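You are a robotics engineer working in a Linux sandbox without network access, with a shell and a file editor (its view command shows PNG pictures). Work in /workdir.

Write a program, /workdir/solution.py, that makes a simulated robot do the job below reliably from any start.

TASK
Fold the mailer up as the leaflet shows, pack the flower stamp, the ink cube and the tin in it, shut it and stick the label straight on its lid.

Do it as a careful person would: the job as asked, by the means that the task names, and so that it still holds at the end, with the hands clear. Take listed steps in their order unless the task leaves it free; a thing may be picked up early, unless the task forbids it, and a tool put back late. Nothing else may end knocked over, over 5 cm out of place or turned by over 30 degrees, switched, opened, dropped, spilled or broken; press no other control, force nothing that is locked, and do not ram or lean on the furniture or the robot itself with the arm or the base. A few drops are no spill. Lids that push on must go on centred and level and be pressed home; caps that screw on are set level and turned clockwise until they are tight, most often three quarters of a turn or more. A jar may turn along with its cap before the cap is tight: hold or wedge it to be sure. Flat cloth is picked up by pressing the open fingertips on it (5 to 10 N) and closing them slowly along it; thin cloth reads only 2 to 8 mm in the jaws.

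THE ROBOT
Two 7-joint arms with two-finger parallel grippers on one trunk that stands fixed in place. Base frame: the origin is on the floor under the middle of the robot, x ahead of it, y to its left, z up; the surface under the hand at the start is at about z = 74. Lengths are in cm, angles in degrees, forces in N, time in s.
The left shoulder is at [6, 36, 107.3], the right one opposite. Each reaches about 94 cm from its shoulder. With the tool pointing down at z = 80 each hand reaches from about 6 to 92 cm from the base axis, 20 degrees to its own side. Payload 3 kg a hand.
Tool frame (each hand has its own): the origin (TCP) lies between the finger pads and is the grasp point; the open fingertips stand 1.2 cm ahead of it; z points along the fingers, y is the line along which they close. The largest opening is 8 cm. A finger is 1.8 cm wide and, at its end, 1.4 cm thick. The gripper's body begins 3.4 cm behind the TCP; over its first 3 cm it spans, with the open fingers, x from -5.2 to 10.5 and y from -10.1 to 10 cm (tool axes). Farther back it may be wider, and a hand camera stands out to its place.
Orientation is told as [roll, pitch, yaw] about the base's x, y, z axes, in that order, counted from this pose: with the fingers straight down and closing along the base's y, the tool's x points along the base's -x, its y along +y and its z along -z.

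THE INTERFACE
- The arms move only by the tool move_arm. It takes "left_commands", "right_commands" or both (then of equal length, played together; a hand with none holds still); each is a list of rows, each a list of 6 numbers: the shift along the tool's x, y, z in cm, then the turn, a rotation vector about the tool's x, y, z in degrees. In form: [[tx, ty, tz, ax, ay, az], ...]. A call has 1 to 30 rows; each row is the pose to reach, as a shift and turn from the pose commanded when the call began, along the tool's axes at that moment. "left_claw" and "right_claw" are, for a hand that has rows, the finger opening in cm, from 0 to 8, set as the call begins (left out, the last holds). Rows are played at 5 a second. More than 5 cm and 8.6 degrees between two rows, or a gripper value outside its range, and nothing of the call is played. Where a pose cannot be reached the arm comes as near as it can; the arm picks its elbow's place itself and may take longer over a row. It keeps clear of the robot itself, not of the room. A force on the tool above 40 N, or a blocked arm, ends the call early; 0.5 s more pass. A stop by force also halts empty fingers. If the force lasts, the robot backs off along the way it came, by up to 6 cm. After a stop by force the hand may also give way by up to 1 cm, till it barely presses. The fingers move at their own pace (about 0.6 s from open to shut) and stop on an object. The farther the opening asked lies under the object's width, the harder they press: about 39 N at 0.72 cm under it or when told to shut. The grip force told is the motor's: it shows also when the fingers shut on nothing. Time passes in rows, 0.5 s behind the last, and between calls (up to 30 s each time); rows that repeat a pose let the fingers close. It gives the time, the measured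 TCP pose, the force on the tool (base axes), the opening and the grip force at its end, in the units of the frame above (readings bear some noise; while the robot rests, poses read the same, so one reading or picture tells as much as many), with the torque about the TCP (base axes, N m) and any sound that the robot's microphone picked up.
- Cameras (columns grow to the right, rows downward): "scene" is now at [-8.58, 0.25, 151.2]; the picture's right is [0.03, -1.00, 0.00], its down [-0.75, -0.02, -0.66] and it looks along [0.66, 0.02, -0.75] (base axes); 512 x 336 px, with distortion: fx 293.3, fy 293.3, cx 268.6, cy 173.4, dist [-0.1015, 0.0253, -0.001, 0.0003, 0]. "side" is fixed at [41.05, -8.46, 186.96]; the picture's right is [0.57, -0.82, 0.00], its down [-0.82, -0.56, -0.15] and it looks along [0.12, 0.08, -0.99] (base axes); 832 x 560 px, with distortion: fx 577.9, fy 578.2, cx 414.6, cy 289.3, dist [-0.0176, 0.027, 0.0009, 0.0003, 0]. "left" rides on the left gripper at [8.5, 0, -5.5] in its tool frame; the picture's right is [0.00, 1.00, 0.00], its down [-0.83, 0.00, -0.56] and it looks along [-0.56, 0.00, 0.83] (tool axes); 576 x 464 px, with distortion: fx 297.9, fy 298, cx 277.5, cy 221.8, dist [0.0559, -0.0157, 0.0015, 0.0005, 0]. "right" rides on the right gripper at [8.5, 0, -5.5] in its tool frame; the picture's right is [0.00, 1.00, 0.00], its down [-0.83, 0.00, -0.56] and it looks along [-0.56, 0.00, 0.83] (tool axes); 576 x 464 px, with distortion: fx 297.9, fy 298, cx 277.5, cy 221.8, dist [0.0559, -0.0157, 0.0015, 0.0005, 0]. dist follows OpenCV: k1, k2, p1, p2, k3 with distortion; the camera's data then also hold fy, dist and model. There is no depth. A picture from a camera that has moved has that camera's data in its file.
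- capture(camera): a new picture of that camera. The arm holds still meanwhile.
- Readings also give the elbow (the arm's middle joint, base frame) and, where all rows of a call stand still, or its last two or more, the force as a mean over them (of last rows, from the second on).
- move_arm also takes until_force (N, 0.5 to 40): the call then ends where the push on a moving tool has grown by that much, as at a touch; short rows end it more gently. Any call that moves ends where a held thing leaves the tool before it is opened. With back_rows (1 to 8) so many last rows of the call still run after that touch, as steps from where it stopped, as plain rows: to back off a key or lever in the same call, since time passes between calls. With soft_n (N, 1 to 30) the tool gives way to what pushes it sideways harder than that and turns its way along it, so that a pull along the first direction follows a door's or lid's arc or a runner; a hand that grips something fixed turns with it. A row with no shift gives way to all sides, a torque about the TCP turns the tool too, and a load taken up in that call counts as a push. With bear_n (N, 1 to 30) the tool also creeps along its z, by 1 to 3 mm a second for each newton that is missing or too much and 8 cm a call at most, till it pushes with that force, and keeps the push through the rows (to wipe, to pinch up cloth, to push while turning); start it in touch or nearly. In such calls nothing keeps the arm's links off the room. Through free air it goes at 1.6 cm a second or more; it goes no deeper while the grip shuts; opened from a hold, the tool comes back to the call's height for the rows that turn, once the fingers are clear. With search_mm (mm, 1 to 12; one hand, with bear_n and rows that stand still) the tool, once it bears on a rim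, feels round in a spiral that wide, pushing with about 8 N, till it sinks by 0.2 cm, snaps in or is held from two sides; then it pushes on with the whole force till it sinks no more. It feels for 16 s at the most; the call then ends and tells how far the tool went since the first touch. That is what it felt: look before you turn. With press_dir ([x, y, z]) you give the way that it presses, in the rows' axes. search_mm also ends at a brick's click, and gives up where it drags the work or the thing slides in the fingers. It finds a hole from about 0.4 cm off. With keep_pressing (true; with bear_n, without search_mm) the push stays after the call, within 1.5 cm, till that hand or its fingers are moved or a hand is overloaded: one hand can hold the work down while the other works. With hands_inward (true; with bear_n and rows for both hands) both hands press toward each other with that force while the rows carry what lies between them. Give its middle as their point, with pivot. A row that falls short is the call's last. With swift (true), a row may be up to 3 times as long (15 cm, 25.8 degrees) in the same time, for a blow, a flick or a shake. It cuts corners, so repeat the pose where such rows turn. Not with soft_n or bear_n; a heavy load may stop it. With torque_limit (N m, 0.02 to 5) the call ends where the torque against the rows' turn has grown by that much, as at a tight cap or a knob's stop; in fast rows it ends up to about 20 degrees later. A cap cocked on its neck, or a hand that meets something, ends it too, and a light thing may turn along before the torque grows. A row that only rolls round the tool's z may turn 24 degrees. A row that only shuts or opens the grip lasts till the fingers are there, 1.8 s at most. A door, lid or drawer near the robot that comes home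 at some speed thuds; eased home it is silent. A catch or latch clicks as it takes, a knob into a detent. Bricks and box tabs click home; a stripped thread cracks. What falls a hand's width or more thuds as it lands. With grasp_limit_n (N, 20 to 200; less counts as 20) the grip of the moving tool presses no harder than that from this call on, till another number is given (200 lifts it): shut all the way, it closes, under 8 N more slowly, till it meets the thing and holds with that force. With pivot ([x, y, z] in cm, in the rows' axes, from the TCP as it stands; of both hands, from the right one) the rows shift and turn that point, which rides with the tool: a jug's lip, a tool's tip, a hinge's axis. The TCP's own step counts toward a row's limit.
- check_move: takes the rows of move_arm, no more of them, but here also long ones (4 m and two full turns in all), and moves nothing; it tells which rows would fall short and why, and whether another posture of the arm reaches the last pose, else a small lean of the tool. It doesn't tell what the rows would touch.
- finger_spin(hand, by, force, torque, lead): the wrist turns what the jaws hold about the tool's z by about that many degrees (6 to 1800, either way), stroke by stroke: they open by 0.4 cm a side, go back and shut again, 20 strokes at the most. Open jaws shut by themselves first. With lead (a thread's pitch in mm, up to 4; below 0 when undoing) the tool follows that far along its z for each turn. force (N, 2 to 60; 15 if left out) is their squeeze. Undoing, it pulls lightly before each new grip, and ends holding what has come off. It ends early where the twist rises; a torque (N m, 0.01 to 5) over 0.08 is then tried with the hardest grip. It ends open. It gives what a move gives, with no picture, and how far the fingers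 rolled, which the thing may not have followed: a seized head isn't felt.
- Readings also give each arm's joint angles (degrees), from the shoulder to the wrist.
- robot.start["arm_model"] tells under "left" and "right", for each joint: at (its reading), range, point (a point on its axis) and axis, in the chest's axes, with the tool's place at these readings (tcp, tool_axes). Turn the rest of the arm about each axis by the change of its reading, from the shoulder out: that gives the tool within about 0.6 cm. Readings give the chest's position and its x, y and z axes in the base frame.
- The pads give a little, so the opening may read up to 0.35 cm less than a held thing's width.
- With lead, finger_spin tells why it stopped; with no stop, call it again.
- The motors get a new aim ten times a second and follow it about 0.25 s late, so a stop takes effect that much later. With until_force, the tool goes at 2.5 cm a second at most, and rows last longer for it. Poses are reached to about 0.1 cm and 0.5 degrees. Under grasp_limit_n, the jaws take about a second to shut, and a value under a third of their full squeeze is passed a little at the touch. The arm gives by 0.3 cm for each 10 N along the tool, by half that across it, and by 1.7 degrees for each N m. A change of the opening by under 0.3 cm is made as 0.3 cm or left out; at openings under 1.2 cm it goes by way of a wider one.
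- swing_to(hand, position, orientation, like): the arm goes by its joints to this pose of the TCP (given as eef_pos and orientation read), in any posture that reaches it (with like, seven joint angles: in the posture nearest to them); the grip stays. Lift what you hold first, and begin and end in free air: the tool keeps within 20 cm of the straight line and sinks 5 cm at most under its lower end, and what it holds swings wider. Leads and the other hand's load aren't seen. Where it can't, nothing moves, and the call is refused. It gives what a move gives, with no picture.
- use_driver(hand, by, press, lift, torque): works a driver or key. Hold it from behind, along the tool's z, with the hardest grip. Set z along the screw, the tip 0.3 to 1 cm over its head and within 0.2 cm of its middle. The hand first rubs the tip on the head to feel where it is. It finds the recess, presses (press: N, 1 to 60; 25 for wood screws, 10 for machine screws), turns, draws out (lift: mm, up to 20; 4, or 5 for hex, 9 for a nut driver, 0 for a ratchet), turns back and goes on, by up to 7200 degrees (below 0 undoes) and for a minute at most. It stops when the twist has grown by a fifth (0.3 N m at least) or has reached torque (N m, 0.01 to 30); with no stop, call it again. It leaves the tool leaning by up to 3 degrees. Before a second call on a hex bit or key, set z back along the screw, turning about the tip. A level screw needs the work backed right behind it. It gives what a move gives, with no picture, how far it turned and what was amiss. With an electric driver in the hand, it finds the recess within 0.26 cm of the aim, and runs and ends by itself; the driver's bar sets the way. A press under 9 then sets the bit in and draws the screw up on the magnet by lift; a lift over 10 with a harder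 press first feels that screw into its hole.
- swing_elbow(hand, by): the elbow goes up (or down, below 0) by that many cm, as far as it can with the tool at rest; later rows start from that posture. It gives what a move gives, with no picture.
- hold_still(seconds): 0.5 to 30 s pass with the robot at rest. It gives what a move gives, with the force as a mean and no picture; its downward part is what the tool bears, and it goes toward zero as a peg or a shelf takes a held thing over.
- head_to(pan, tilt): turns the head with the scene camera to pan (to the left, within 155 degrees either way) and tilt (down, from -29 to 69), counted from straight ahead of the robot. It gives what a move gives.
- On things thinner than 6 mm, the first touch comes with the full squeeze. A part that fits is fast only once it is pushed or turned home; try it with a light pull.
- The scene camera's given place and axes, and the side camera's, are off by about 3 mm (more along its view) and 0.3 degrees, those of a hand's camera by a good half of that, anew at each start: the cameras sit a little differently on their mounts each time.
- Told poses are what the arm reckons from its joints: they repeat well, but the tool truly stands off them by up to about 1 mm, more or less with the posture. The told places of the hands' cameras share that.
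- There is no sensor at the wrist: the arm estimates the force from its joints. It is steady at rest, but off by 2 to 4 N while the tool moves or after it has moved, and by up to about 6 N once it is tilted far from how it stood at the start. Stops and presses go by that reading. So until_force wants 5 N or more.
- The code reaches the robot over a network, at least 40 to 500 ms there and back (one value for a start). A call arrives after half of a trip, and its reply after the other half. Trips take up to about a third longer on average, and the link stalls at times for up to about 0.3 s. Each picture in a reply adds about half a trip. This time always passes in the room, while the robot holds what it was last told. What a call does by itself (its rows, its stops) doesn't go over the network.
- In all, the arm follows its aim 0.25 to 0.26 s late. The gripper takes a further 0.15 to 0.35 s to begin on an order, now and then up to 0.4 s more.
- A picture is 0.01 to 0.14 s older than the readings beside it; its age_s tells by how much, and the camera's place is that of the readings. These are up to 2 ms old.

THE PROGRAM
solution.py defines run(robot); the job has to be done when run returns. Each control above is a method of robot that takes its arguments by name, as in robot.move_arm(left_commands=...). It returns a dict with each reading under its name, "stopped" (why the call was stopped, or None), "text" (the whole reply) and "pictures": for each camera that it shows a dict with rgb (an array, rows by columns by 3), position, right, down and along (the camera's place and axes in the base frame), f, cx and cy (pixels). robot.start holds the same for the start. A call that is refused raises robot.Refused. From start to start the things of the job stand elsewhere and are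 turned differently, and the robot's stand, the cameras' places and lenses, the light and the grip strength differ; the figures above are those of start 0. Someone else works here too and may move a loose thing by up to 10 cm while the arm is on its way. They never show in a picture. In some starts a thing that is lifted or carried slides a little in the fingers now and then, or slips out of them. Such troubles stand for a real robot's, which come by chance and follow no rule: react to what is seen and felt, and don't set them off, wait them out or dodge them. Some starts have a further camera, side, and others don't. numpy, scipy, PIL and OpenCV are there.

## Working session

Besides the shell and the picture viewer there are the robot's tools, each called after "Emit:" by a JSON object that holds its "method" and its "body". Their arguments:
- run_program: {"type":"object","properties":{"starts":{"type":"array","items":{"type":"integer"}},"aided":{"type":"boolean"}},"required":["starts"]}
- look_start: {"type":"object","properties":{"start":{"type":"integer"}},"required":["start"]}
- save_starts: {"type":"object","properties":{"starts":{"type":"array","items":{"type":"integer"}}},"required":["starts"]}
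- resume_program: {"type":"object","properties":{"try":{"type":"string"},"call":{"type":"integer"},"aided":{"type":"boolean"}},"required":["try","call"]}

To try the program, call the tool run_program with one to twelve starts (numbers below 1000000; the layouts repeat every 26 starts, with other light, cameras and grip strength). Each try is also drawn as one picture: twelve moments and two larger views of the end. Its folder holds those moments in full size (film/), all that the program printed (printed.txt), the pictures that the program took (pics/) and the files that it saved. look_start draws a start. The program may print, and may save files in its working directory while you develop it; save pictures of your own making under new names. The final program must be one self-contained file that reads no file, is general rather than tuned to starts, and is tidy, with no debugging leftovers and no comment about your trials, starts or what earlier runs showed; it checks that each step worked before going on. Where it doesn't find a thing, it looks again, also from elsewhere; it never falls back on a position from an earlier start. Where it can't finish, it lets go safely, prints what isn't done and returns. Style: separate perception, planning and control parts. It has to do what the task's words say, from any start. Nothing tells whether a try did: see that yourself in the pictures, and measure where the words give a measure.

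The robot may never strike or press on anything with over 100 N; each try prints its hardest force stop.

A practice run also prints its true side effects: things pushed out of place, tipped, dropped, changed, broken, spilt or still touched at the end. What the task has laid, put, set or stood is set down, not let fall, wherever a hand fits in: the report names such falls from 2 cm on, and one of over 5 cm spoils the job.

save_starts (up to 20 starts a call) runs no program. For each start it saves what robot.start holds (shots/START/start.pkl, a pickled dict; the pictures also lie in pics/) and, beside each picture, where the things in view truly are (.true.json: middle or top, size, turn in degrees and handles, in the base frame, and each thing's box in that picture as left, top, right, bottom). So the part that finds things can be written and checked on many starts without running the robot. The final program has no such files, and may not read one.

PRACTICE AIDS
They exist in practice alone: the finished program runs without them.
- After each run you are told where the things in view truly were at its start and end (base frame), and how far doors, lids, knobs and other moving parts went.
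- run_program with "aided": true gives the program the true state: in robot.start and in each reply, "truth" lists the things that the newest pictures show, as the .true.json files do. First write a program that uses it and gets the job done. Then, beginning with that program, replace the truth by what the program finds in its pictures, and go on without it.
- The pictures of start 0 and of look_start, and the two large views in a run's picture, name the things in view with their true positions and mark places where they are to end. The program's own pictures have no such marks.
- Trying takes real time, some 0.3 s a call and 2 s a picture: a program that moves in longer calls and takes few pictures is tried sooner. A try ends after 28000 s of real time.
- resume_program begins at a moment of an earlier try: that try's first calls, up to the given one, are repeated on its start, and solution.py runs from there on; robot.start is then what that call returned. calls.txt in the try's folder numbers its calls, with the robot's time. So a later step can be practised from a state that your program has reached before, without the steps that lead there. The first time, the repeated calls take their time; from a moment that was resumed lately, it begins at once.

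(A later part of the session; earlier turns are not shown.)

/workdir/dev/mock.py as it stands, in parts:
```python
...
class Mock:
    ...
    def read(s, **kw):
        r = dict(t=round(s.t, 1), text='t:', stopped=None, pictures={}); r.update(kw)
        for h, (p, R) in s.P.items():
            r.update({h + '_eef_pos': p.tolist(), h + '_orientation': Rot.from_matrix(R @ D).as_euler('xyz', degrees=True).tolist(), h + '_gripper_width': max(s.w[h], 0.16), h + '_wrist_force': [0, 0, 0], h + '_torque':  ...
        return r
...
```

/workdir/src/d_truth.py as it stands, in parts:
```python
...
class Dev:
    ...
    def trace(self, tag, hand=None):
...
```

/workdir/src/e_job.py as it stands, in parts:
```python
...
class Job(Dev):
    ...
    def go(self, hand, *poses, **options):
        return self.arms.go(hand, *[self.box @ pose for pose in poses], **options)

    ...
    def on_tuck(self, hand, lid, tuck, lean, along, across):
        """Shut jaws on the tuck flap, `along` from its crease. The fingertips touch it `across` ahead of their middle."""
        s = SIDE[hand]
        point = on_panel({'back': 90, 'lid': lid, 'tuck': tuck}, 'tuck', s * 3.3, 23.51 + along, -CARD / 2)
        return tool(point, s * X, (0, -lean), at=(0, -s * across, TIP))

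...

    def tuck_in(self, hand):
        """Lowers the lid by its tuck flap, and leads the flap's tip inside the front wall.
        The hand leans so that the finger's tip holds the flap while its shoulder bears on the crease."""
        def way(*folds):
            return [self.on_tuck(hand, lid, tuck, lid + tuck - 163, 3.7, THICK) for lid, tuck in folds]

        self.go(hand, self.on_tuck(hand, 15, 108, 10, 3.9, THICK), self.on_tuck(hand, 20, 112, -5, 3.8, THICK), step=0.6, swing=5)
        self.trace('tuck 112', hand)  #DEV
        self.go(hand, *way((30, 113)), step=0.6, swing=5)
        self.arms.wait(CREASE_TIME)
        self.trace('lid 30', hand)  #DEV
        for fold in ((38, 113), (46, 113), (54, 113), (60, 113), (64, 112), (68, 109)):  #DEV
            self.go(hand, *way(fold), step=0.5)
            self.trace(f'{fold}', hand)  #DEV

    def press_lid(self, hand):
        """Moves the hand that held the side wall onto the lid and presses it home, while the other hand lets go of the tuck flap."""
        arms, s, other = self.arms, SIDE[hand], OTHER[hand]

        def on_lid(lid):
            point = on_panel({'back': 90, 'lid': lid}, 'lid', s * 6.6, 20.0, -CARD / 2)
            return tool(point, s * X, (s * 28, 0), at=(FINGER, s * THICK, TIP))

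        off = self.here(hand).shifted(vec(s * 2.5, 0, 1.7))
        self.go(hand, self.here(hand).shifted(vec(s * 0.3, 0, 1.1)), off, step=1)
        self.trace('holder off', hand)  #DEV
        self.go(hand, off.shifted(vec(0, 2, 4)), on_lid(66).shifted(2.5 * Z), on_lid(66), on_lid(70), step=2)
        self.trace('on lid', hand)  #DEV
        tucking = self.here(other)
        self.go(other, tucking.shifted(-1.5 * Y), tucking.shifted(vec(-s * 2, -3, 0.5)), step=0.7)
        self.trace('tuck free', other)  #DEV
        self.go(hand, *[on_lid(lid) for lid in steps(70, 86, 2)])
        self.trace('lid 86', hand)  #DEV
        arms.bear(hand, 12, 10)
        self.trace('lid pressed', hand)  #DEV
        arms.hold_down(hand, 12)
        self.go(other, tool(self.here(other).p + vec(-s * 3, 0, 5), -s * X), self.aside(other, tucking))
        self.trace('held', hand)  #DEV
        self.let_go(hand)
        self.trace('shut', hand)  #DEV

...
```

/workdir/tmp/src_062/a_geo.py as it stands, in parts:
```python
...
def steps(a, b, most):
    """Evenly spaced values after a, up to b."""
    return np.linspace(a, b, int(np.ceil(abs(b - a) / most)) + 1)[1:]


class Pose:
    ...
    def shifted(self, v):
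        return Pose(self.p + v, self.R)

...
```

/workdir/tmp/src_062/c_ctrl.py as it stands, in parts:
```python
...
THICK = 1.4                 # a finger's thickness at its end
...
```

Emit:
{"method": "resume_program", "body": {"try": "058_start0", "call": 298, "aided": true}}

```text
start 0: the program ran to its end; ended at 781 s after 24 calls; force stops 0; side effects: none; picture: runs/063_start0/film.png
truly, at the start (base frame, cm): mailer middle [57.5, -1.6, 74.1], turned -125.0 degrees; flower stamp middle [47.2, 45.4, 75.8], turned 29.0 degrees; mailer inside top [57.8, -1.8, 74.2], turned -125.0 degrees; ink cube middle [50.6, 37.9, 75.8], turned 19.0 degrees; tin middle [54.1, 30.3, 75.7], turned 25.0 degrees; label middle [63.3, -33.8, 81.5], turned -69.0 degrees; mailer right outer wall middle [50.8, -11.2, 74.1], turned to -0.0 degrees (shut 90.0, open 0.0); mailer right back ear middle [58.5, -15.6, 74.1], turned to 0.0 degrees (shut 90.0, open 0.0); mailer right wall top middle [48.9, -13.9, 74.1], turned to 0.0 degrees (shut 90.0, open 0.0); mailer right inner wall middle [47.1, -16.6, 74.1], turned to 0.0 degrees (shut 90.0, open 0.0); mailer back wall middle [64.9, -6.7, 74.1], turned to -0.0 degrees (shut 90.0, open 0.0); mailer right front ear middle [44.0, -5.6, 74.1], turned to -0.0 degrees (shut 90.0, open 0.0); mailer right lid wing middle [66.5, -20.1, 74.1], turned to 0.0 degrees (shut 90.0, open 0.0); project board middle [50.6, 37.9, 74.4], turned 25.0 degrees; mailer front wall middle [50.2, 3.5, 74.1], turned to 0.0 degrees (shut 90.0, open 0.0); mailer lid middle [72.1, -11.7, 74.1], turned to 0.0 degrees (shut 90.0, open 0.0)
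truly, at the end (base frame, cm): mailer middle [51.4, 6.9, 74.1], turned -99.0 degrees; flower stamp middle [49.1, 4.7, 75.1], turned 82.0 degrees; mailer inside top [51.8, 6.9, 74.2], turned -99.0 degrees; ink cube middle [50.0, 10.3, 75.1], turned 80.0 degrees; tin middle [53.4, 6.4, 75.0], turned 55.0 degrees; label middle [63.3, -33.8, 81.5], turned -69.0 degrees; project board middle [50.6, 37.8, 74.4], turned 25.0 degrees; mailer left lid wing middle [53.2, 14.2, 83.8], turned to 97.7 degrees (shut 90.0, open 0.0); mailer left wall top middle [52.8, 15.2, 80.3], turned to 95.9 degrees (shut 90.0, open 0.0); mailer left outer wall middle [52.8, 15.4, 77.2], turned to 89.6 degrees (shut 90.0, open 0.0); mailer tuck flap middle [48.0, 7.5, 89.3], turned to 64.8 degrees (shut 90.0, open 0.0); mailer left inner wall middle [52.7, 14.9, 77.2], turned to 83.4 degrees (shut 90.0, open 0.0); mailer right lid wing middle [50.8, -0.6, 83.8], turned to 95.9 degrees (shut 90.0, open 0.0); label feeder middle [67.3, -32.2, 77.7], turned -69.0 degrees; mailer right wall top middle [50.1, -1.3, 80.3], turned to 89.4 degrees (shut 90.0, open 0.0); mailer lid middle [53.9, 6.5, 85.0], turned to 34.0 degrees (shut 90.0, open 0.0)
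truly, parts that move: mailer right outer wall turns from 90 (shut) to 0 (open) degrees: -0 at the start, -0 to 90 on the way, 89.6 at the end; mailer right back ear turns from 90 (shut) to 0 (open) degrees: 0 at the start, 0 to 0 on the way, 0 at the end; mailer right wall top turns from 90 (shut) to 0 (open) degrees: 0 at the start, 0 to 89.5 on the way, 89.4 at the end; mailer right inner wall turns from 90 (shut) to 0 (open) degrees: 0 at the start, 0 to 0 on the way, 0 at the end; mailer back wall turns from 90 (shut) to 0 (open) degrees: -0 at the start, -0 to 91.2 on the way, 90.7 at the end; mailer right front ear turns from 90 (shut) to 0 (open) degrees: -0 at the start, -0 to -0 on the way, -0 at the end; mailer right lid wing turns from 90 (shut) to 0 (open) degrees: 0 at the start, 0 to 104.6 on the way, 95.9 at the end; mailer front wall turns from 90 (shut) to 0 (open) degrees: 0 at the start, 0 to 89.6 on the way, 89.6 at the end
```

```bash
cd /workdir; W=250 ./L2 063 0 "creased" | grep -vE "off |swung|elbow" | sed -E 's/ q=.*//; s/ (Lt|Li|Rt|Ri|Lw)=[0-9]+//g; s/p=\[[^]]*\]//'
```

```text
739 creased: tk[ 0.7 16.5] tip[ 0.31 16.48] (45.8,4.3,0.1 -90 0) lid=14 tuck=97 Rw=96 | l  F=[ 0.6 -1.6  3.4] w=0.0 H=21
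741 tuck 112: tk[-0.5 14.8] tip[-0.91 14.45] (45.8,4.3,0.1 -90 0) lid=24 tuck=114 Rw=96 | l  F=[ 0.5 -0.2  3.8] w=0.0 H=22
750 lid 30: tk[-1.8 13.7] tip[-2.18 13.25] (45.8,4.2,0.1 -90 0) lid=34 tuck=111 Rw=96 | l  F=[ 0.  -2.3  4. ] w=0.0 H=21
751 (38, 113): tk[-2.7 12.5] tip[-3.04 12.05] (45.8,4.2,0.1 -90 0) lid=42 tuck=111 Rw=96 | l  F=[ 0.3 -2.6  3.5] w=0.0 H=22
753 (46, 113): tk[-3.5 11.3] tip[-3.73 10.79] (45.8,4.2,0.1 -90 0) lid=49 tuck=112 Rw=98 | l  F=[ 0.1 -0.9  3.9] w=0.0 H=22
755 (54, 113): tk[-4.1 10. ] tip[-4.3   9.33] (45.9,4.2,0.1 -90 0) lid=58 tuck=112 Rw=102 | l  F=[-0.7 -2.7  3.3] w=0.0 H=22
756 (60, 113): tk[-4.4  9.5] tip[-4.64  8.24] (45.9,4.2,0.1 -90 0) lid=59 tuck=112 Rw=103 | l  F=[ 0.6 -0.8  2.5] w=0.0 H=22
758 (64, 112): tk[-4.5  9.4] tip[-4.85  7.54] (45.9,4.2,0.1 -90 0) lid=59 tuck=111 Rw=103 | l  F=[-0.1 -1.3  2.3] w=0.0 H=23
759 (68, 109): tk[-4.7  8.9] tip[-5.05  6.78] (45.9,4.2,0.1 -90 0) lid=63 tuck=109 Rw=105 | l  F=[-2.4 -1.8  2.7] w=0.0 H=22
762 holder off: tk[-5.95 10.4 ] tip[-3.32  7.87] (48.2,3.3,0.1 -97 0) lid=58 tuck=76 Rw=96 | r  F=[ 0.  -2.7  2.7] w=0.0
764 on lid: tk[-6.04 11.5 ] tip[-1.54  8.76] (50.4,6.4,0.1 -102 0) lid=54 tuck=66 Rw=96 | r  F=[ 0.  -0.3  2. ] w=0.0
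767 tuck free: tk[-4.39 14.  ] tip[-12.9    7.14] (50.4,6.4,0.1 -102 0) lid=40 tuck=67 Rw=96 | l  F=[-1.1 -0.  -0.5] w=0.0
769 lid 86: tk[-5.16 13.  ] tip[-3.1   6.54] (51.2,6.8,0.1 -100 0) lid=46 tuck=65 Rw=96 | r  F=[0.3 1.1 1.4] w=0.0
772 lid pressed: tk[-3.65 15.1 ] tip[-3.51  5.93] (51.5,6.9,0.1 -99 0) lid=35 tuck=66 Rw=96 | r  F=[-0.3 -3.3 12.8] w=0.0
776 held: tk[-3.63 15.1 ] tip[-3.5   5.93] (51.5,6.9,0.1 -99 0) lid=35 tuck=66 Rw=96 | r  F=[ 1.2 -1.1 11.9] w=0.0
780 shut: tk[-3.45 15.3 ] tip[ 3.04 20.91] (51.4,6.9,0.1 -99 0) lid=34 tuck=65 Rw=96 | r  F=[-0.1 -0.9 -0.3] w=0.0
   mismatch [0.19, 0.11, 0.09]
   look 1 err [-0.02  0.16] 0.4 lid=41/34
== end call 322
```

```bash
cd /workdir; python3 - <<'E'
s=open('src/e_job.py').read()
a=s.index('    def tuck_in(self, hand):'); b=s.index('    def press_lid(self')
s=s[:a]+'''    def tuck_in(self, hand):
        """Lowers the lid by its tuck flap, and leads the flap's tip inside the front wall.
        The hand leans so that the finger's tip holds the flap while its shoulder bears on the crease."""
        def way(*folds):
            return [self.on_tuck(hand, *fold, THICK) for fold in folds]

        self.go(hand, *way((15, 108, 10, 3.9), (20, 112, -5, 3.8), (30, 113, -20, 3.7), (38, 113, -13, 3.6), (46, 113, -7, 3.4)), step=0.6, swing=5)
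        self.trace('lid 46', hand)  #DEV
        for fold in ((54, 113, -2, 3.2), (60, 113, 0, 3.0), (66, 110, 0, 2.8), (73, 103, 0, 2.7)):  #DEV
            self.go(hand, *way(fold), step=0.5)
            self.trace(f'{fold}', hand)  #DEV

'''+s[b:]
s=s.replace("on_lid(66).shifted(2.5 * Z), on_lid(66), on_lid(70), step=2)","on_lid(66).shifted(2.5 * Z), on_lid(66), on_lid(74), step=2)").replace("steps(70, 86, 2)","steps(74, 86, 2)")
open('src/e_job.py','w').write(s)
E
./build '<058_start0:298' lid
```

```text
(no output)
```

Emit:
{"method": "resume_program", "body": {"try": "058_start0", "call": 298, "aided": true}}

```text
start 0: the program ran to its end; ended at 771 s after 20 calls; force stops 0; side effects: none; picture: runs/064_start0/film.png
truly, at the start (base frame, cm): mailer middle [57.5, -1.6, 74.1], turned -125.0 degrees; flower stamp middle [47.2, 45.4, 75.8], turned 29.0 degrees; mailer inside top [57.8, -1.8, 74.2], turned -125.0 degrees; ink cube middle [50.6, 37.9, 75.8], turned 19.0 degrees; tin middle [54.1, 30.3, 75.7], turned 25.0 degrees; label middle [63.3, -33.8, 81.5], turned -69.0 degrees; mailer right outer wall middle [50.8, -11.2, 74.1], turned to -0.0 degrees (shut 90.0, open 0.0); mailer right back ear middle [58.5, -15.6, 74.1], turned to 0.0 degrees (shut 90.0, open 0.0); mailer right wall top middle [48.9, -13.9, 74.1], turned to 0.0 degrees (shut 90.0, open 0.0); mailer right inner wall middle [47.1, -16.6, 74.1], turned to 0.0 degrees (shut 90.0, open 0.0); mailer back wall middle [64.9, -6.7, 74.1], turned to -0.0 degrees (shut 90.0, open 0.0); mailer right front ear middle [44.0, -5.6, 74.1], turned to -0.0 degrees (shut 90.0, open 0.0); mailer right lid wing middle [66.5, -20.1, 74.1], turned to 0.0 degrees (shut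 90.0, open 0.0); project board middle [50.6, 37.9, 74.4], turned 25.0 degrees; mailer front wall middle [50.2, 3.5, 74.1], turned to 0.0 degrees (shut 90.0, open 0.0); mailer lid middle [72.1, -11.7, 74.1], turned to 0.0 degrees (shut 90.0, open 0.0)
truly, at the end (base frame, cm): mailer middle [46.3, 3.8, 74.1], turned -94.0 degrees; flower stamp middle [44.2, 1.5, 75.1], turned 87.0 degrees; mailer inside top [46.7, 3.8, 74.2], turned -94.0 degrees; ink cube middle [44.5, 7.0, 75.1], turned 87.0 degrees; tin middle [48.2, 3.6, 75.0], turned 62.0 degrees; label middle [63.3, -33.8, 81.5], turned -69.0 degrees; project board middle [50.6, 37.8, 74.4], turned 25.0 degrees; mailer right wall top middle [45.8, -4.6, 80.3], turned to 89.4 degrees (shut 90.0, open 0.0); mailer left wall top middle [46.8, 12.1, 80.3], turned to 95.9 degrees (shut 90.0, open 0.0); mailer right outer wall middle [45.8, -4.8, 77.2], turned to 89.6 degrees (shut 90.0, open 0.0); label feeder middle [67.3, -32.2, 77.7], turned -69.0 degrees; mailer left outer wall middle [46.8, 12.4, 77.2], turned to 89.6 degrees (shut 90.0, open 0.0); mailer right lid wing middle [45.8, -3.7, 77.8], turned to 95.9 degrees (shut 90.0, open 0.0); mailer left inner wall middle [46.8, 11.9, 77.2], turned to 83.4 degrees (shut 90.0, open 0.0); mailer left lid wing middle [46.7, 11.2, 77.8], turned to 97.9 degrees (shut 90.0, open 0.0); mailer lid middle [46.3, 3.8, 80.1], turned to 91.5 degrees (shut 90.0, open 0.0)
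truly, parts that move: mailer right outer wall turns from 90 (shut) to 0 (open) degrees: -0 at the start, -0 to 90 on the way, 89.6 at the end; mailer right back ear turns from 90 (shut) to 0 (open) degrees: 0 at the start, 0 to 0 on the way, 0 at the end; mailer right wall top turns from 90 (shut) to 0 (open) degrees: 0 at the start, 0 to 89.4 on the way, 89.4 at the end; mailer right inner wall turns from 90 (shut) to 0 (open) degrees: 0 at the start, 0 to 0 on the way, 0 at the end; mailer back wall turns from 90 (shut) to 0 (open) degrees: -0 at the start, -0 to 91.2 on the way, 90.6 at the end; mailer right front ear turns from 90 (shut) to 0 (open) degrees: -0 at the start, -0 to -0 on the way, -0 at the end; mailer right lid wing turns from 90 (shut) to 0 (open) degrees: 0 at the start, 0 to 109.7 on the way, 95.9 at the end; mailer front wall turns from 90 (shut) to 0 (open) degrees: 0 at the start, 0 to 89.6 on the way, 89.4 at the end
```

```bash
cd /workdir; W=250 ./L2 064 0 "lid 46" | grep -vE "off |swung|elbow" | sed -E 's/ q=.*//; s/ (Lt|Li|Rt|Ri|Lw)=[0-9]+//g; s/p=\[[^]]*\]//'; for s in 44 40; do echo "--- $s"; W=175 ./L2 062 $s "== left_half" | grep -vE "off |swung|elbow|squeeze|mismatch" | sed -E 's/ q=.*//' | tail -19; done
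```

```text
743 lid 46: tk[-3.3 11.7] tip[-3.65 10.99] (45.8,4.3,0.1 -90 0) lid=49 tuck=110 Rw=96 | l  F=[-0.3 -2.7  4.3] w=0.0 H=22
745 (54, 113, -2, 3.2): tk[-3.9 10.5] tip[-4.24  9.8 ] (45.8,4.3,0.1 -90 0) lid=56 tuck=108 Rw=100 | l  F=[ 0.  -2.3  2.9] w=0.0 H=22
746 (60, 113, 0, 3.0): tk[-4.2  9.7] tip[-4.46  8.94] (45.8,4.3,0.1 -90 0) lid=62 tuck=105 Rw=102 | l  F=[ 0.9 -4.1  4.4] w=0.0 H=21
747 (66, 110, 0, 2.8): tk[-4.6  8.8] tip[-4.9   8.03] (45.8,4.3,0.1 -90 0) lid=68 tuck=100 Rw=104 | l  F=[-0.5 -3.   4.3] w=0.0 H=22
749 (73, 103, 0, 2.7): tk[-5.1  7.5] tip[-5.48  6.83] (45.9,4.2,0.1 -90 0) lid=75 tuck=96 Rw=110 | l  F=[ 1.1 -4.1  3.7] w=0.0 H=22
752 holder off: tk[-5.21  7.7 ] tip[-2.11  7.97] (46.3,3.9,0.1 -93 0) lid=70 tuck=101 Rw=96 | r  F=[-1.5  0.3  1.4] w=0.0
754 on lid: tk[-5.61  5.5 ] tip[0.82 8.19] (46.4,3.9,0.1 -93 0) lid=80 tuck=98 Rw=96 | r  F=[-0.2 -0.   1.4] w=0.0
757 tuck free: tk[-5.61  5.5 ] tip[-9.09  7.31] (46.4,3.9,0.1 -93 0) lid=80 tuck=98 Rw=96 | l  F=[-0.5 -1.2  0.9] w=0.0
759 lid 86: tk[-5.71  3.1 ] tip[0.66 6.6 ] (46.3,3.8,0.1 -94 0) lid=92 tuck=88 Rw=96 | r  F=[ 1.8 -1.1  4.5] w=0.0
762 lid pressed: tk[-5.71  3.1 ] tip[0.66 6.58] (46.3,3.8,0.1 -94 0) lid=92 tuck=88 Rw=96 | r  F=[ 2.8 -2.3 13. ] w=0.0
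766 held: tk[-5.61  3.1 ] tip[0.67 6.58] (46.3,3.8,0.1 -94 0) lid=92 tuck=88 Rw=96 | r  F=[ 3.2 -2.6 12.8] w=0.0
770 shut: (46.3,3.8,0.1 -94 0) lid=92 Rw=96 | r  F=[-0.6 -1.   0.4] w=0.0
   mismatch [0.06, 0.06, 0.06]
   look 1 err [0.15 0.03] 0.4 lid=70/92
== end call 318
--- 44
347 64: f~85 b~83 (44.0,-2.6,0.1 -89 0) Lt=6 Li=58 Lfe=92 | l p=[-19.32  -1.03   6.79] F=[-4.3 -2.3  5.9] w=0.0 H=22
350 behind: f~85 b~83 (44.0,-2.6,0.1 -89 0) Li=28 Lfe=92 | l p=[-23.38  -1.03   2.2 ] F=[-0.3 -1.   0.9] w=0.0 H=20
357 over: f~85 b~83 (44.0,-2.6,0.1 -89 0) Lo=3 Lt=10 Li=121 Lfe=92 | l p=[-13.46  -0.97   5.29] F=[-0.4 -0.8  0.9] w=0.0 H=20
358 inner up: f~85 b~83 (44.0,-2.6,0.1 -89 0) Li=67 Lfe=92 | l p=[-18.48  -0.95   9.76] F=[-0.  -0.6  0.8] w=0.0 H=22
   >> 366.5 c136 ['stopped in row 2 (right hand):  40 N ; ']
371 pinched: f~83 b~83 (44.0,-1.9,0.1 -89 0) Lt=3 Li=94 Lfe=92 | l p=[-15.57  -0.97   5.49] F=[-8.8 -0.3  1.2] w=0.3 H=20
374 30: f~83 (44.0,-1.9,0.1 -89 0) Lo=26 Lt=3 Li=74 Lfe=92 | l p=[-14.2   -1.01   8.34] F=[-9.3 -2.   2.4] w=0.33 H=20
376 60: f~83 (44.0,-1.9,0.1 -89 0) Lo=58 Li=51 Lfe=92 | l p=[-11.12  -1.03  10.88] F=[-7.5 -3.2  7.6] w=0.36 H=20
380 88: f~83 (44.0,-1.9,0.1 -89 0) Lt=-4 Li=24 Lfe=101 Lbe=96 | l p=[-7.36 -1.03 11.83] F=[-3.2 -4.4 10.2] w=0.27 H=20
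384 opened: f~83 (44.0,-1.9,0.1 -89 0) Lo=62 Li=52 Lfe=92 | l p=[-7.54 -1.02 11.92] F=[-1.3 -1.1 -0.5] w=4.86 H=20
386 free: f~83 b~83 (44.0,-1.9,0.1 -89 0) Lo=50 Li=52 Lfe=92 | l p=[-17.47  -1.    13.29] F=[-1.4  1.5  1.9] w=4.83 H=20
390 raised 45: f~83 (44.0,-1.9,0.1 -89 0) Lo=81 Lt=6 Li=93 Lfe=92 | l p=[-11.31  -1.04   6.28] F=[-0.8  3.6  2.2] w=4.86 H=20
392 raised 90: (44.0,-1.9,0.2 -89 0) F=79 Lo=98 Lt=2 Li=59 Lfe=126 Lbe=123 | l p=[-7.6  -1.05  7.8 ] F=[-4.3  3.1  2.5] w=4.86 H=21
395 upright: (44.0,-1.9,0.1 -89 0) F=78 Lo=99 Lt=10 Li=88 Lfe=126 Lbe=124 | l p=[-6.2  -0.96  6.68] F=[-5.9 -3.8 12.3] w=4.89 H=19
   >> 397.1 c149 ['stopped in row 3 (left hand):  43 N ; ']
   >> 401.0 c151 ['stopped in row 5 (left hand):  44 N ; ']
   >> 404.9 c153 ['stopped in row 5 (left hand):  42 N ; ']
['line 1628, in run', 'e 1, in <module>', 'line 1594, in left_half', 'line 1589, in side', 'line 1239, in roll_side', 'line 825, in go', 'line 641, in go', 'line 591, in move'
== end call 153
--- 40
268 behind: f~81 b~87 (47.1,-3.9,0.1 -88 0) Li=28 | l p=[-23.19  -0.99   2.24] F=[ 0.3  0.8 -1.3] w=0.0 H=22
274 over: f~81 b~87 (47.1,-3.9,0.1 -88 0) Lo=3 Lt=9 Li=123 | l p=[-13.21  -1.     5.34] F=[-2.   0.1 -0.2] w=0.0 H=22
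276 inner up: f~81 b~87 (47.1,-3.9,0.1 -88 0) Li=66 | l p=[-18.22  -1.07   9.79] F=[-2.2 -0.6 -0.7] w=0.0 H=22
   >> 281.5 c122 ['stopped in row 2 (right hand):  60 N ; ']
285 pinched: f~81 b~83 (47.1,-3.1,0.1 -88 0) Lt=2 Li=94 | l p=[-15.55  -1.02   5.54] F=[-8.   1.4  0.6] w=0.29 H=22
287 30: f~83 (47.0,-3.1,0.1 -88 0) Lo=26 Lt=3 Li=74 | l p=[-14.17  -1.06   8.4 ] F=[-11.3   0.2  -0.5] w=0.34 H=22
289 60: f~81 (47.1,-3.1,0.1 -88 0) Lo=59 Li=51 | l p=[-11.07  -1.03  10.95] F=[-8.9 -0.8  8.3] w=0.36 H=22
293 88: f~81 (47.1,-3.1,0.1 -88 0) Lt=-3 Li=24 Lfe=98 Lbe=95 | l p=[-7.28 -1.02 11.85] F=[-2.5  0.6  9.9] w=0.29 H=22
296 opened: f~81 (47.1,-3.1,0.1 -88 0) Lo=62 Li=53 | l p=[-7.43 -0.97 11.97] F=[-0.4  1.2 -0.1] w=4.79 H=22
298 free: f~81 b~83 (47.1,-3.1,0.1 -88 0) Lo=49 Li=53 | l p=[-17.44  -1.05  13.31] F=[0.5 0.5 0.1] w=4.79 H=19
302 raised 45: f~81 (47.1,-3.1,0.1 -88 0) Lo=81 Lt=5 | l p=[-11.22  -1.     6.32] F=[-1.3 -0.6 -2.9] w=5.09 H=20
304 raised 90: (47.1,-3.1,0.2 -88 0) F=79 Lo=98 Lt=2 Li=58 Lfe=126 Lbe=123 | l p=[-7.61 -0.98  7.83] F=[-2.4  1.5 -2.5] w=5.11 H=23
306 upright: (47.1,-3.1,0.1 -88 0) F=77 Lo=99 Lt=9 Li=88 Lfe=125 Lbe=123 | l p=[-6.12 -1.    6.66] F=[-6.3 -1.6  8.5] w=5.09 H=22
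308 down: (47.1,-3.1,0.1 -88 0) F=77 Lo=99 Lt=13 Li=84 Lfe=128 Lbe=126 | l p=[-6.08 -0.97  6.52] F=[-9.9 -8.3 32.2] w=5.15 H=21
   >> 308.6 c136 ['stopped in row 1 (left hand):  48 N ; ']
   >> 311.1 c138 ['stopped in row 1 (left hand):  40 N ; ']
   >> 313.6 c140 ['stopped in row 1 (left hand):  46 N ; ']
['line 1628, in run', 'e 1, in <module>', 'line 1594, in left_half', 'line 1589, in side', 'line 1242, in roll_side', 'line 825, in go', 'line 641, in go', 'line 591, in move'
== end call 140
```

```bash
cd /workdir; ls; wc -l src/*.py; cat build; cat L2; cat T; cat S
```

```text
L
L2
S
T
build
dev
pics
runs
shots
solution.py
src
start0
tmp
  117 src/a_geo.py
   68 src/b_blank.py
  251 src/bb_see.py
   99 src/bc_plan.py
  171 src/c_ctrl.py
   68 src/d_truth.py
  841 src/e_job.py
   17 src/z_run.py
 1632 total
#!/usr/bin/env python3
import sys; sys.path.insert(0, '/workdir/dev')
from layouts import layout
S = {None: []}; keys = [None]
for a in sys.argv[1:]:
    if a[0] == '<':
        run, call = a[1:].split(':'); st = [x for x in map(eval, open(f'/workdir/runs/{run}/states.txt')) if x[0] == int(call)][-1]
        S[None].append(f'!job.restore({st[0]}, {st[2]})')
    elif a[0] == '@': keys = [int(n) for n in a[1:].split(',')]
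    else:
        for k in keys: S.setdefault(k, []).extend('survey clear_board raise_front place_blank crease_back first_half left_half move_over right_half pack_all wings lid put_label'.split() if a == 'all' else [a])
C = {n: [*layout(n)['mailer']['centre'][:2], layout(n)['mailer']['yaw']] for n in S if n is not None}
open('/workdir/solution.py', 'w').write(''.join(open(f'/workdir/src/{f}.py').read() for f in 'a_geo b_blank bb_see bc_plan c_ctrl d_truth e_job z_run'.split()) + f'STAGES = {S}\nCENTRES = {C}\n')
#!/bin/bash
# L2 run start [from-pattern]
sed -n "/${3:-==}/,\$p" runs/$1_start$2/log.txt | sed -E 's/ (Ro|Rt|Ri|Rfe|Rbe|Lfe|Lbe|Lo|Lt|Li|F|B)=(89|90|91)//g' | cut -c1-${W:-200}
#!/bin/bash
# T run start lines [from pattern]
f=/workdir/runs/$(printf %03d $1)_start$2/log.txt
echo "--- $1/$2"; if [ -n "$4" ]; then sed -n "/$4/,\$p" $f | head -$3; else tail -$3 $f; fi | sed -E "s/ q=.*//; s/  +/ /g; s/'(line|e) [0-9]+, in /'/g; s/\[ /[/g" | cut -c1-${W:-260}
#!/bin/bash
# S run pattern starts...
r=$(printf %03d $1); pat=$2; shift 2
for s in "$@"; do echo "--- $s"; grep -E "$pat|>>|Trouble|Error|TRUTH" runs/${r}_start$s/log.txt | sed -E "s/  +/ /g; s/ q=.*//; s/f~-?[0-9]+ ?//; s/b~-?[0-9]+ ?//; s/ w=0.0//; s/squeeze/s/; s/\[ /[/g; s/'(line|e) [0-9]+, in /'/g; s/\(the readings are.*//; s/\([0-9.,-]+ -?[0-9]+ 0\) //" | cut -c1-${W:-130} | tr '\n' ';' | sed 's/; s /, /g; s/;/\n/g'; done
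```

```bash
cd /workdir; cat src/a_geo.py src/b_blank.py
```

```text
import re
from collections import namedtuple

import numpy as np
import cv2
from scipy.spatial.transform import Rotation
import pickle, traceback  #DEV
np.set_printoptions(precision=2, suppress=True, linewidth=200)  #DEV
_log = open('log.txt', 'w'); _print = print  #DEV
def print(*a): _print(*a, file=_log, flush=True)  #DEV


class Trouble(Exception):
    """A step could not be done."""


# ---------------------------------------------------------------------------
# Geometry
# ---------------------------------------------------------------------------

X, Y, Z = np.eye(3)
TOOL_DOWN = np.diag([-1.0, 1.0, -1.0])
OUTWARD = {'left': 1.0, 'right': -1.0}      # along the base's y
OTHER = {'left': 'right', 'right': 'left'}


def vec(*v):
    return np.array(v, float)


def unit(v):
    return np.asarray(v, float) / np.linalg.norm(v)


def turn(axis, degrees):
    return Rotation.from_rotvec(unit(axis) * np.radians(degrees)).as_matrix()


def heading(v):
    return np.degrees(np.arctan2(v[1], v[0]))


def wrapped(degrees, middle=0.0, period=360.0):
    return (degrees - middle + period / 2) % period - period / 2 + middle


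def steps(a, b, most):
    """Evenly spaced values after a, up to b."""
    return np.linspace(a, b, int(np.ceil(abs(b - a) / most)) + 1)[1:]


class Pose:
    def __init__(self, p=(0, 0, 0), R=None):
        self.p = np.array(p, float)
        self.R = np.eye(3) if R is None else R

    def __matmul__(self, other):
        if isinstance(other, Pose):
            return Pose(self.p + self.R @ other.p, self.R @ other.R)
        return np.asarray(other, float) @ self.R.T + self.p

    def inverse(self):
        return Pose(-self.R.T @ self.p, self.R.T)

    def shifted(self, v):
        return Pose(self.p + v, self.R)

    def backed(self, distance):
        return self.shifted(-distance * self.R[:, 2])

    def turned(self, point, axis, degrees):
        G = turn(axis, degrees)
        return Pose(point + G @ (self.p - point), G @ self.R)

    @property
    def yaw(self):
        return heading(self.R[:, 0])


def flat_pose(x, y, z, yaw):
    return Pose((x, y, z), turn(Z, yaw))


def tool(point, camera, lean=(0, 0), at=(0, 0, 0)):
    """Tool pose with its fingers down and its camera toward `camera`, leant by `lean` (degrees
    toward x and y) and placed so that the tool's point `at` lies on `point`."""
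    R = turn(Z, heading(camera) - 180) @ TOOL_DOWN
    R = Rotation.from_rotvec(np.radians([-lean[1], lean[0], 0])).as_matrix() @ R
    return Pose(np.asarray(point, float) - R @ np.asarray(at, float), R)


def lean_and_yaw(R, hand):
    """Splits a tool's turn into a lean (rotation vector) and a yaw within that wrist's range."""
    axis = np.cross(-Z, R[:, 2])
    size = np.linalg.norm(axis)
    lean = axis / max(size, 1e-9) * np.arctan2(size, -R[2, 2])
    upright = Rotation.from_rotvec(-lean).as_matrix() @ R @ TOOL_DOWN
    return lean, wrapped(heading(upright[:, 0]), -90 * OUTWARD[hand])


def turn_between(a, b, hand):
    """Lean and yaw at a, and their changes on the way to b."""
    (lean_a, yaw_a), (lean_b, yaw_b) = lean_and_yaw(a.R, hand), lean_and_yaw(b.R, hand)
    short_way = wrapped(yaw_b - yaw_a)
    return lean_a, yaw_a, lean_b - lean_a, short_way if abs(short_way) < 20 else yaw_b - yaw_a


def between(a, b, share, hand):
    lean, yaw, more_lean, more_yaw = turn_between(a, b, hand)
    R = Rotation.from_rotvec(lean + more_lean * share).as_matrix() @ turn(Z, yaw + more_yaw * share) @ TOOL_DOWN
    return Pose(a.p + (b.p - a.p) * share, R)


def rows_needed(a, b, hand, step, swing):
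    _, _, more_lean, more_yaw = turn_between(a, b, hand)
    angle = 1.05 * np.hypot(np.degrees(np.linalg.norm(more_lean)), more_yaw)
    return max(1, int(np.ceil(max(np.linalg.norm(b.p - a.p) / step, angle / swing) - 1e-6)))


# ---------------------------------------------------------------------------
# The blank. Its frame: origin under the middle of the base, x to the right, y toward the lid.
# ---------------------------------------------------------------------------

CARD = 0.15                 # thickness
DEPTH = 5.85                # from the middle to the front and back creases
WIDTH = 8.58                # from the middle to the side creases
HEIGHT = 6.2
SIDE_TOP = 6.37             # the top of a finished side wall
FRONT = 6.12                # the front wall's height
TUCK = 5.76                 # the tuck flap's length
EAR_X, WING_X = 8.35, 7.74
FLAP_EDGE = 21.35
FRONT_CREASE, BACK_CREASE = vec(0, -DEPTH, CARD / 2), vec(0, DEPTH, CARD / 2)


def make_panels():
    """name -> (parent, point on the crease, axis of folding, outline on the flat blank)"""
    def mirrored(outline):
        return [(-x, y) for x, y in outline[::-1]]

    def whole(half):
        return half + mirrored(half)

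    panels = {
        'base': (None, None, None, whole([(WIDTH, -DEPTH), (WIDTH, DEPTH)])),
        'front': ('base', (0, -DEPTH), (-1, 0),
                  whole([(0.5, -11.1), (0.95, -11.55), (1.05, -11.97), (EAR_X, -11.97), (EAR_X, -DEPTH)])),
        'back': ('base', (0, DEPTH), (1, 0), whole([(EAR_X, DEPTH), (EAR_X, 12.05)])),
        'lid': ('back', (0, 12.05), (1, 0), whole([(WING_X, 12.05), (WING_X, 23.51)])),
        'tuck': ('lid', (0, 23.51), (1, 0),
                 whole([(7.38, 23.51), (7.38, 26.9), (7.1, 28.05), (6.3, 28.95), (5.1, 29.27)]))}
    ear = [(EAR_X, 5.97), (13.5, 5.97), (13.8, 6.3), (13.8, 10.2), (11.2, 11.7), (EAR_X, 11.9)]
    side = {
        'outer': ('base', WIDTH, [(WIDTH, -5.9), (14.8, -5.9), (14.8, 5.9), (WIDTH, 5.9)]),
        'top': ('outer', 14.8, [(14.8, -5.62), (15.27, -5.62), (15.27, 5.62), (14.8, 5.62)]),
        'inner': ('top', 15.27, [(15.27, -5.62), (21.35, -5.28), (21.35, 5.28), (15.27, 5.62)]),
        'front ear': ('front', EAR_X, [(x, -y) for x, y in ear[::-1]]),
        'back ear': ('back', EAR_X, ear),
        'wing': ('lid', WING_X, [(WING_X, 12.2), (9.0, 12.55), (10.5, 13.45), (12.0, 15.0), (13.2, 17.15),
                                 (13.2, 21.1), (WING_X, 23.05)])}
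    for hand, sign in (('right', 1), ('left', -1)):
        for name, (parent, x, outline) in side.items():
            panels[f'{hand} {name}'] = (f'{hand} {parent}' if parent in side else parent, (sign * x, 0), (0, -sign),
                                        outline if sign > 0 else mirrored(outline))
    return panels


PANELS = make_panels()


def panel_poses(angles):
    poses = {'base': Pose()}
    for name, (parent, point, axis, _) in PANELS.items():
        if parent:
            poses[name] = poses[parent] @ Pose().turned(vec(*point, CARD / 2), vec(*axis, 0), angles.get(name, 0.0))
    return poses


def panel_outlines(angles):
    return {name: pose @ [(x, y, CARD / 2) for x, y in PANELS[name][3]] for name, pose in panel_poses(angles).items()}


def on_panel(angles, name, x, y, inside=0.0):
    """Where a point of the flat blank, `inside` over a panel's middle plane, is with these folds."""
    return panel_poses(angles)[name] @ vec(x, y, CARD / 2 + inside)
```

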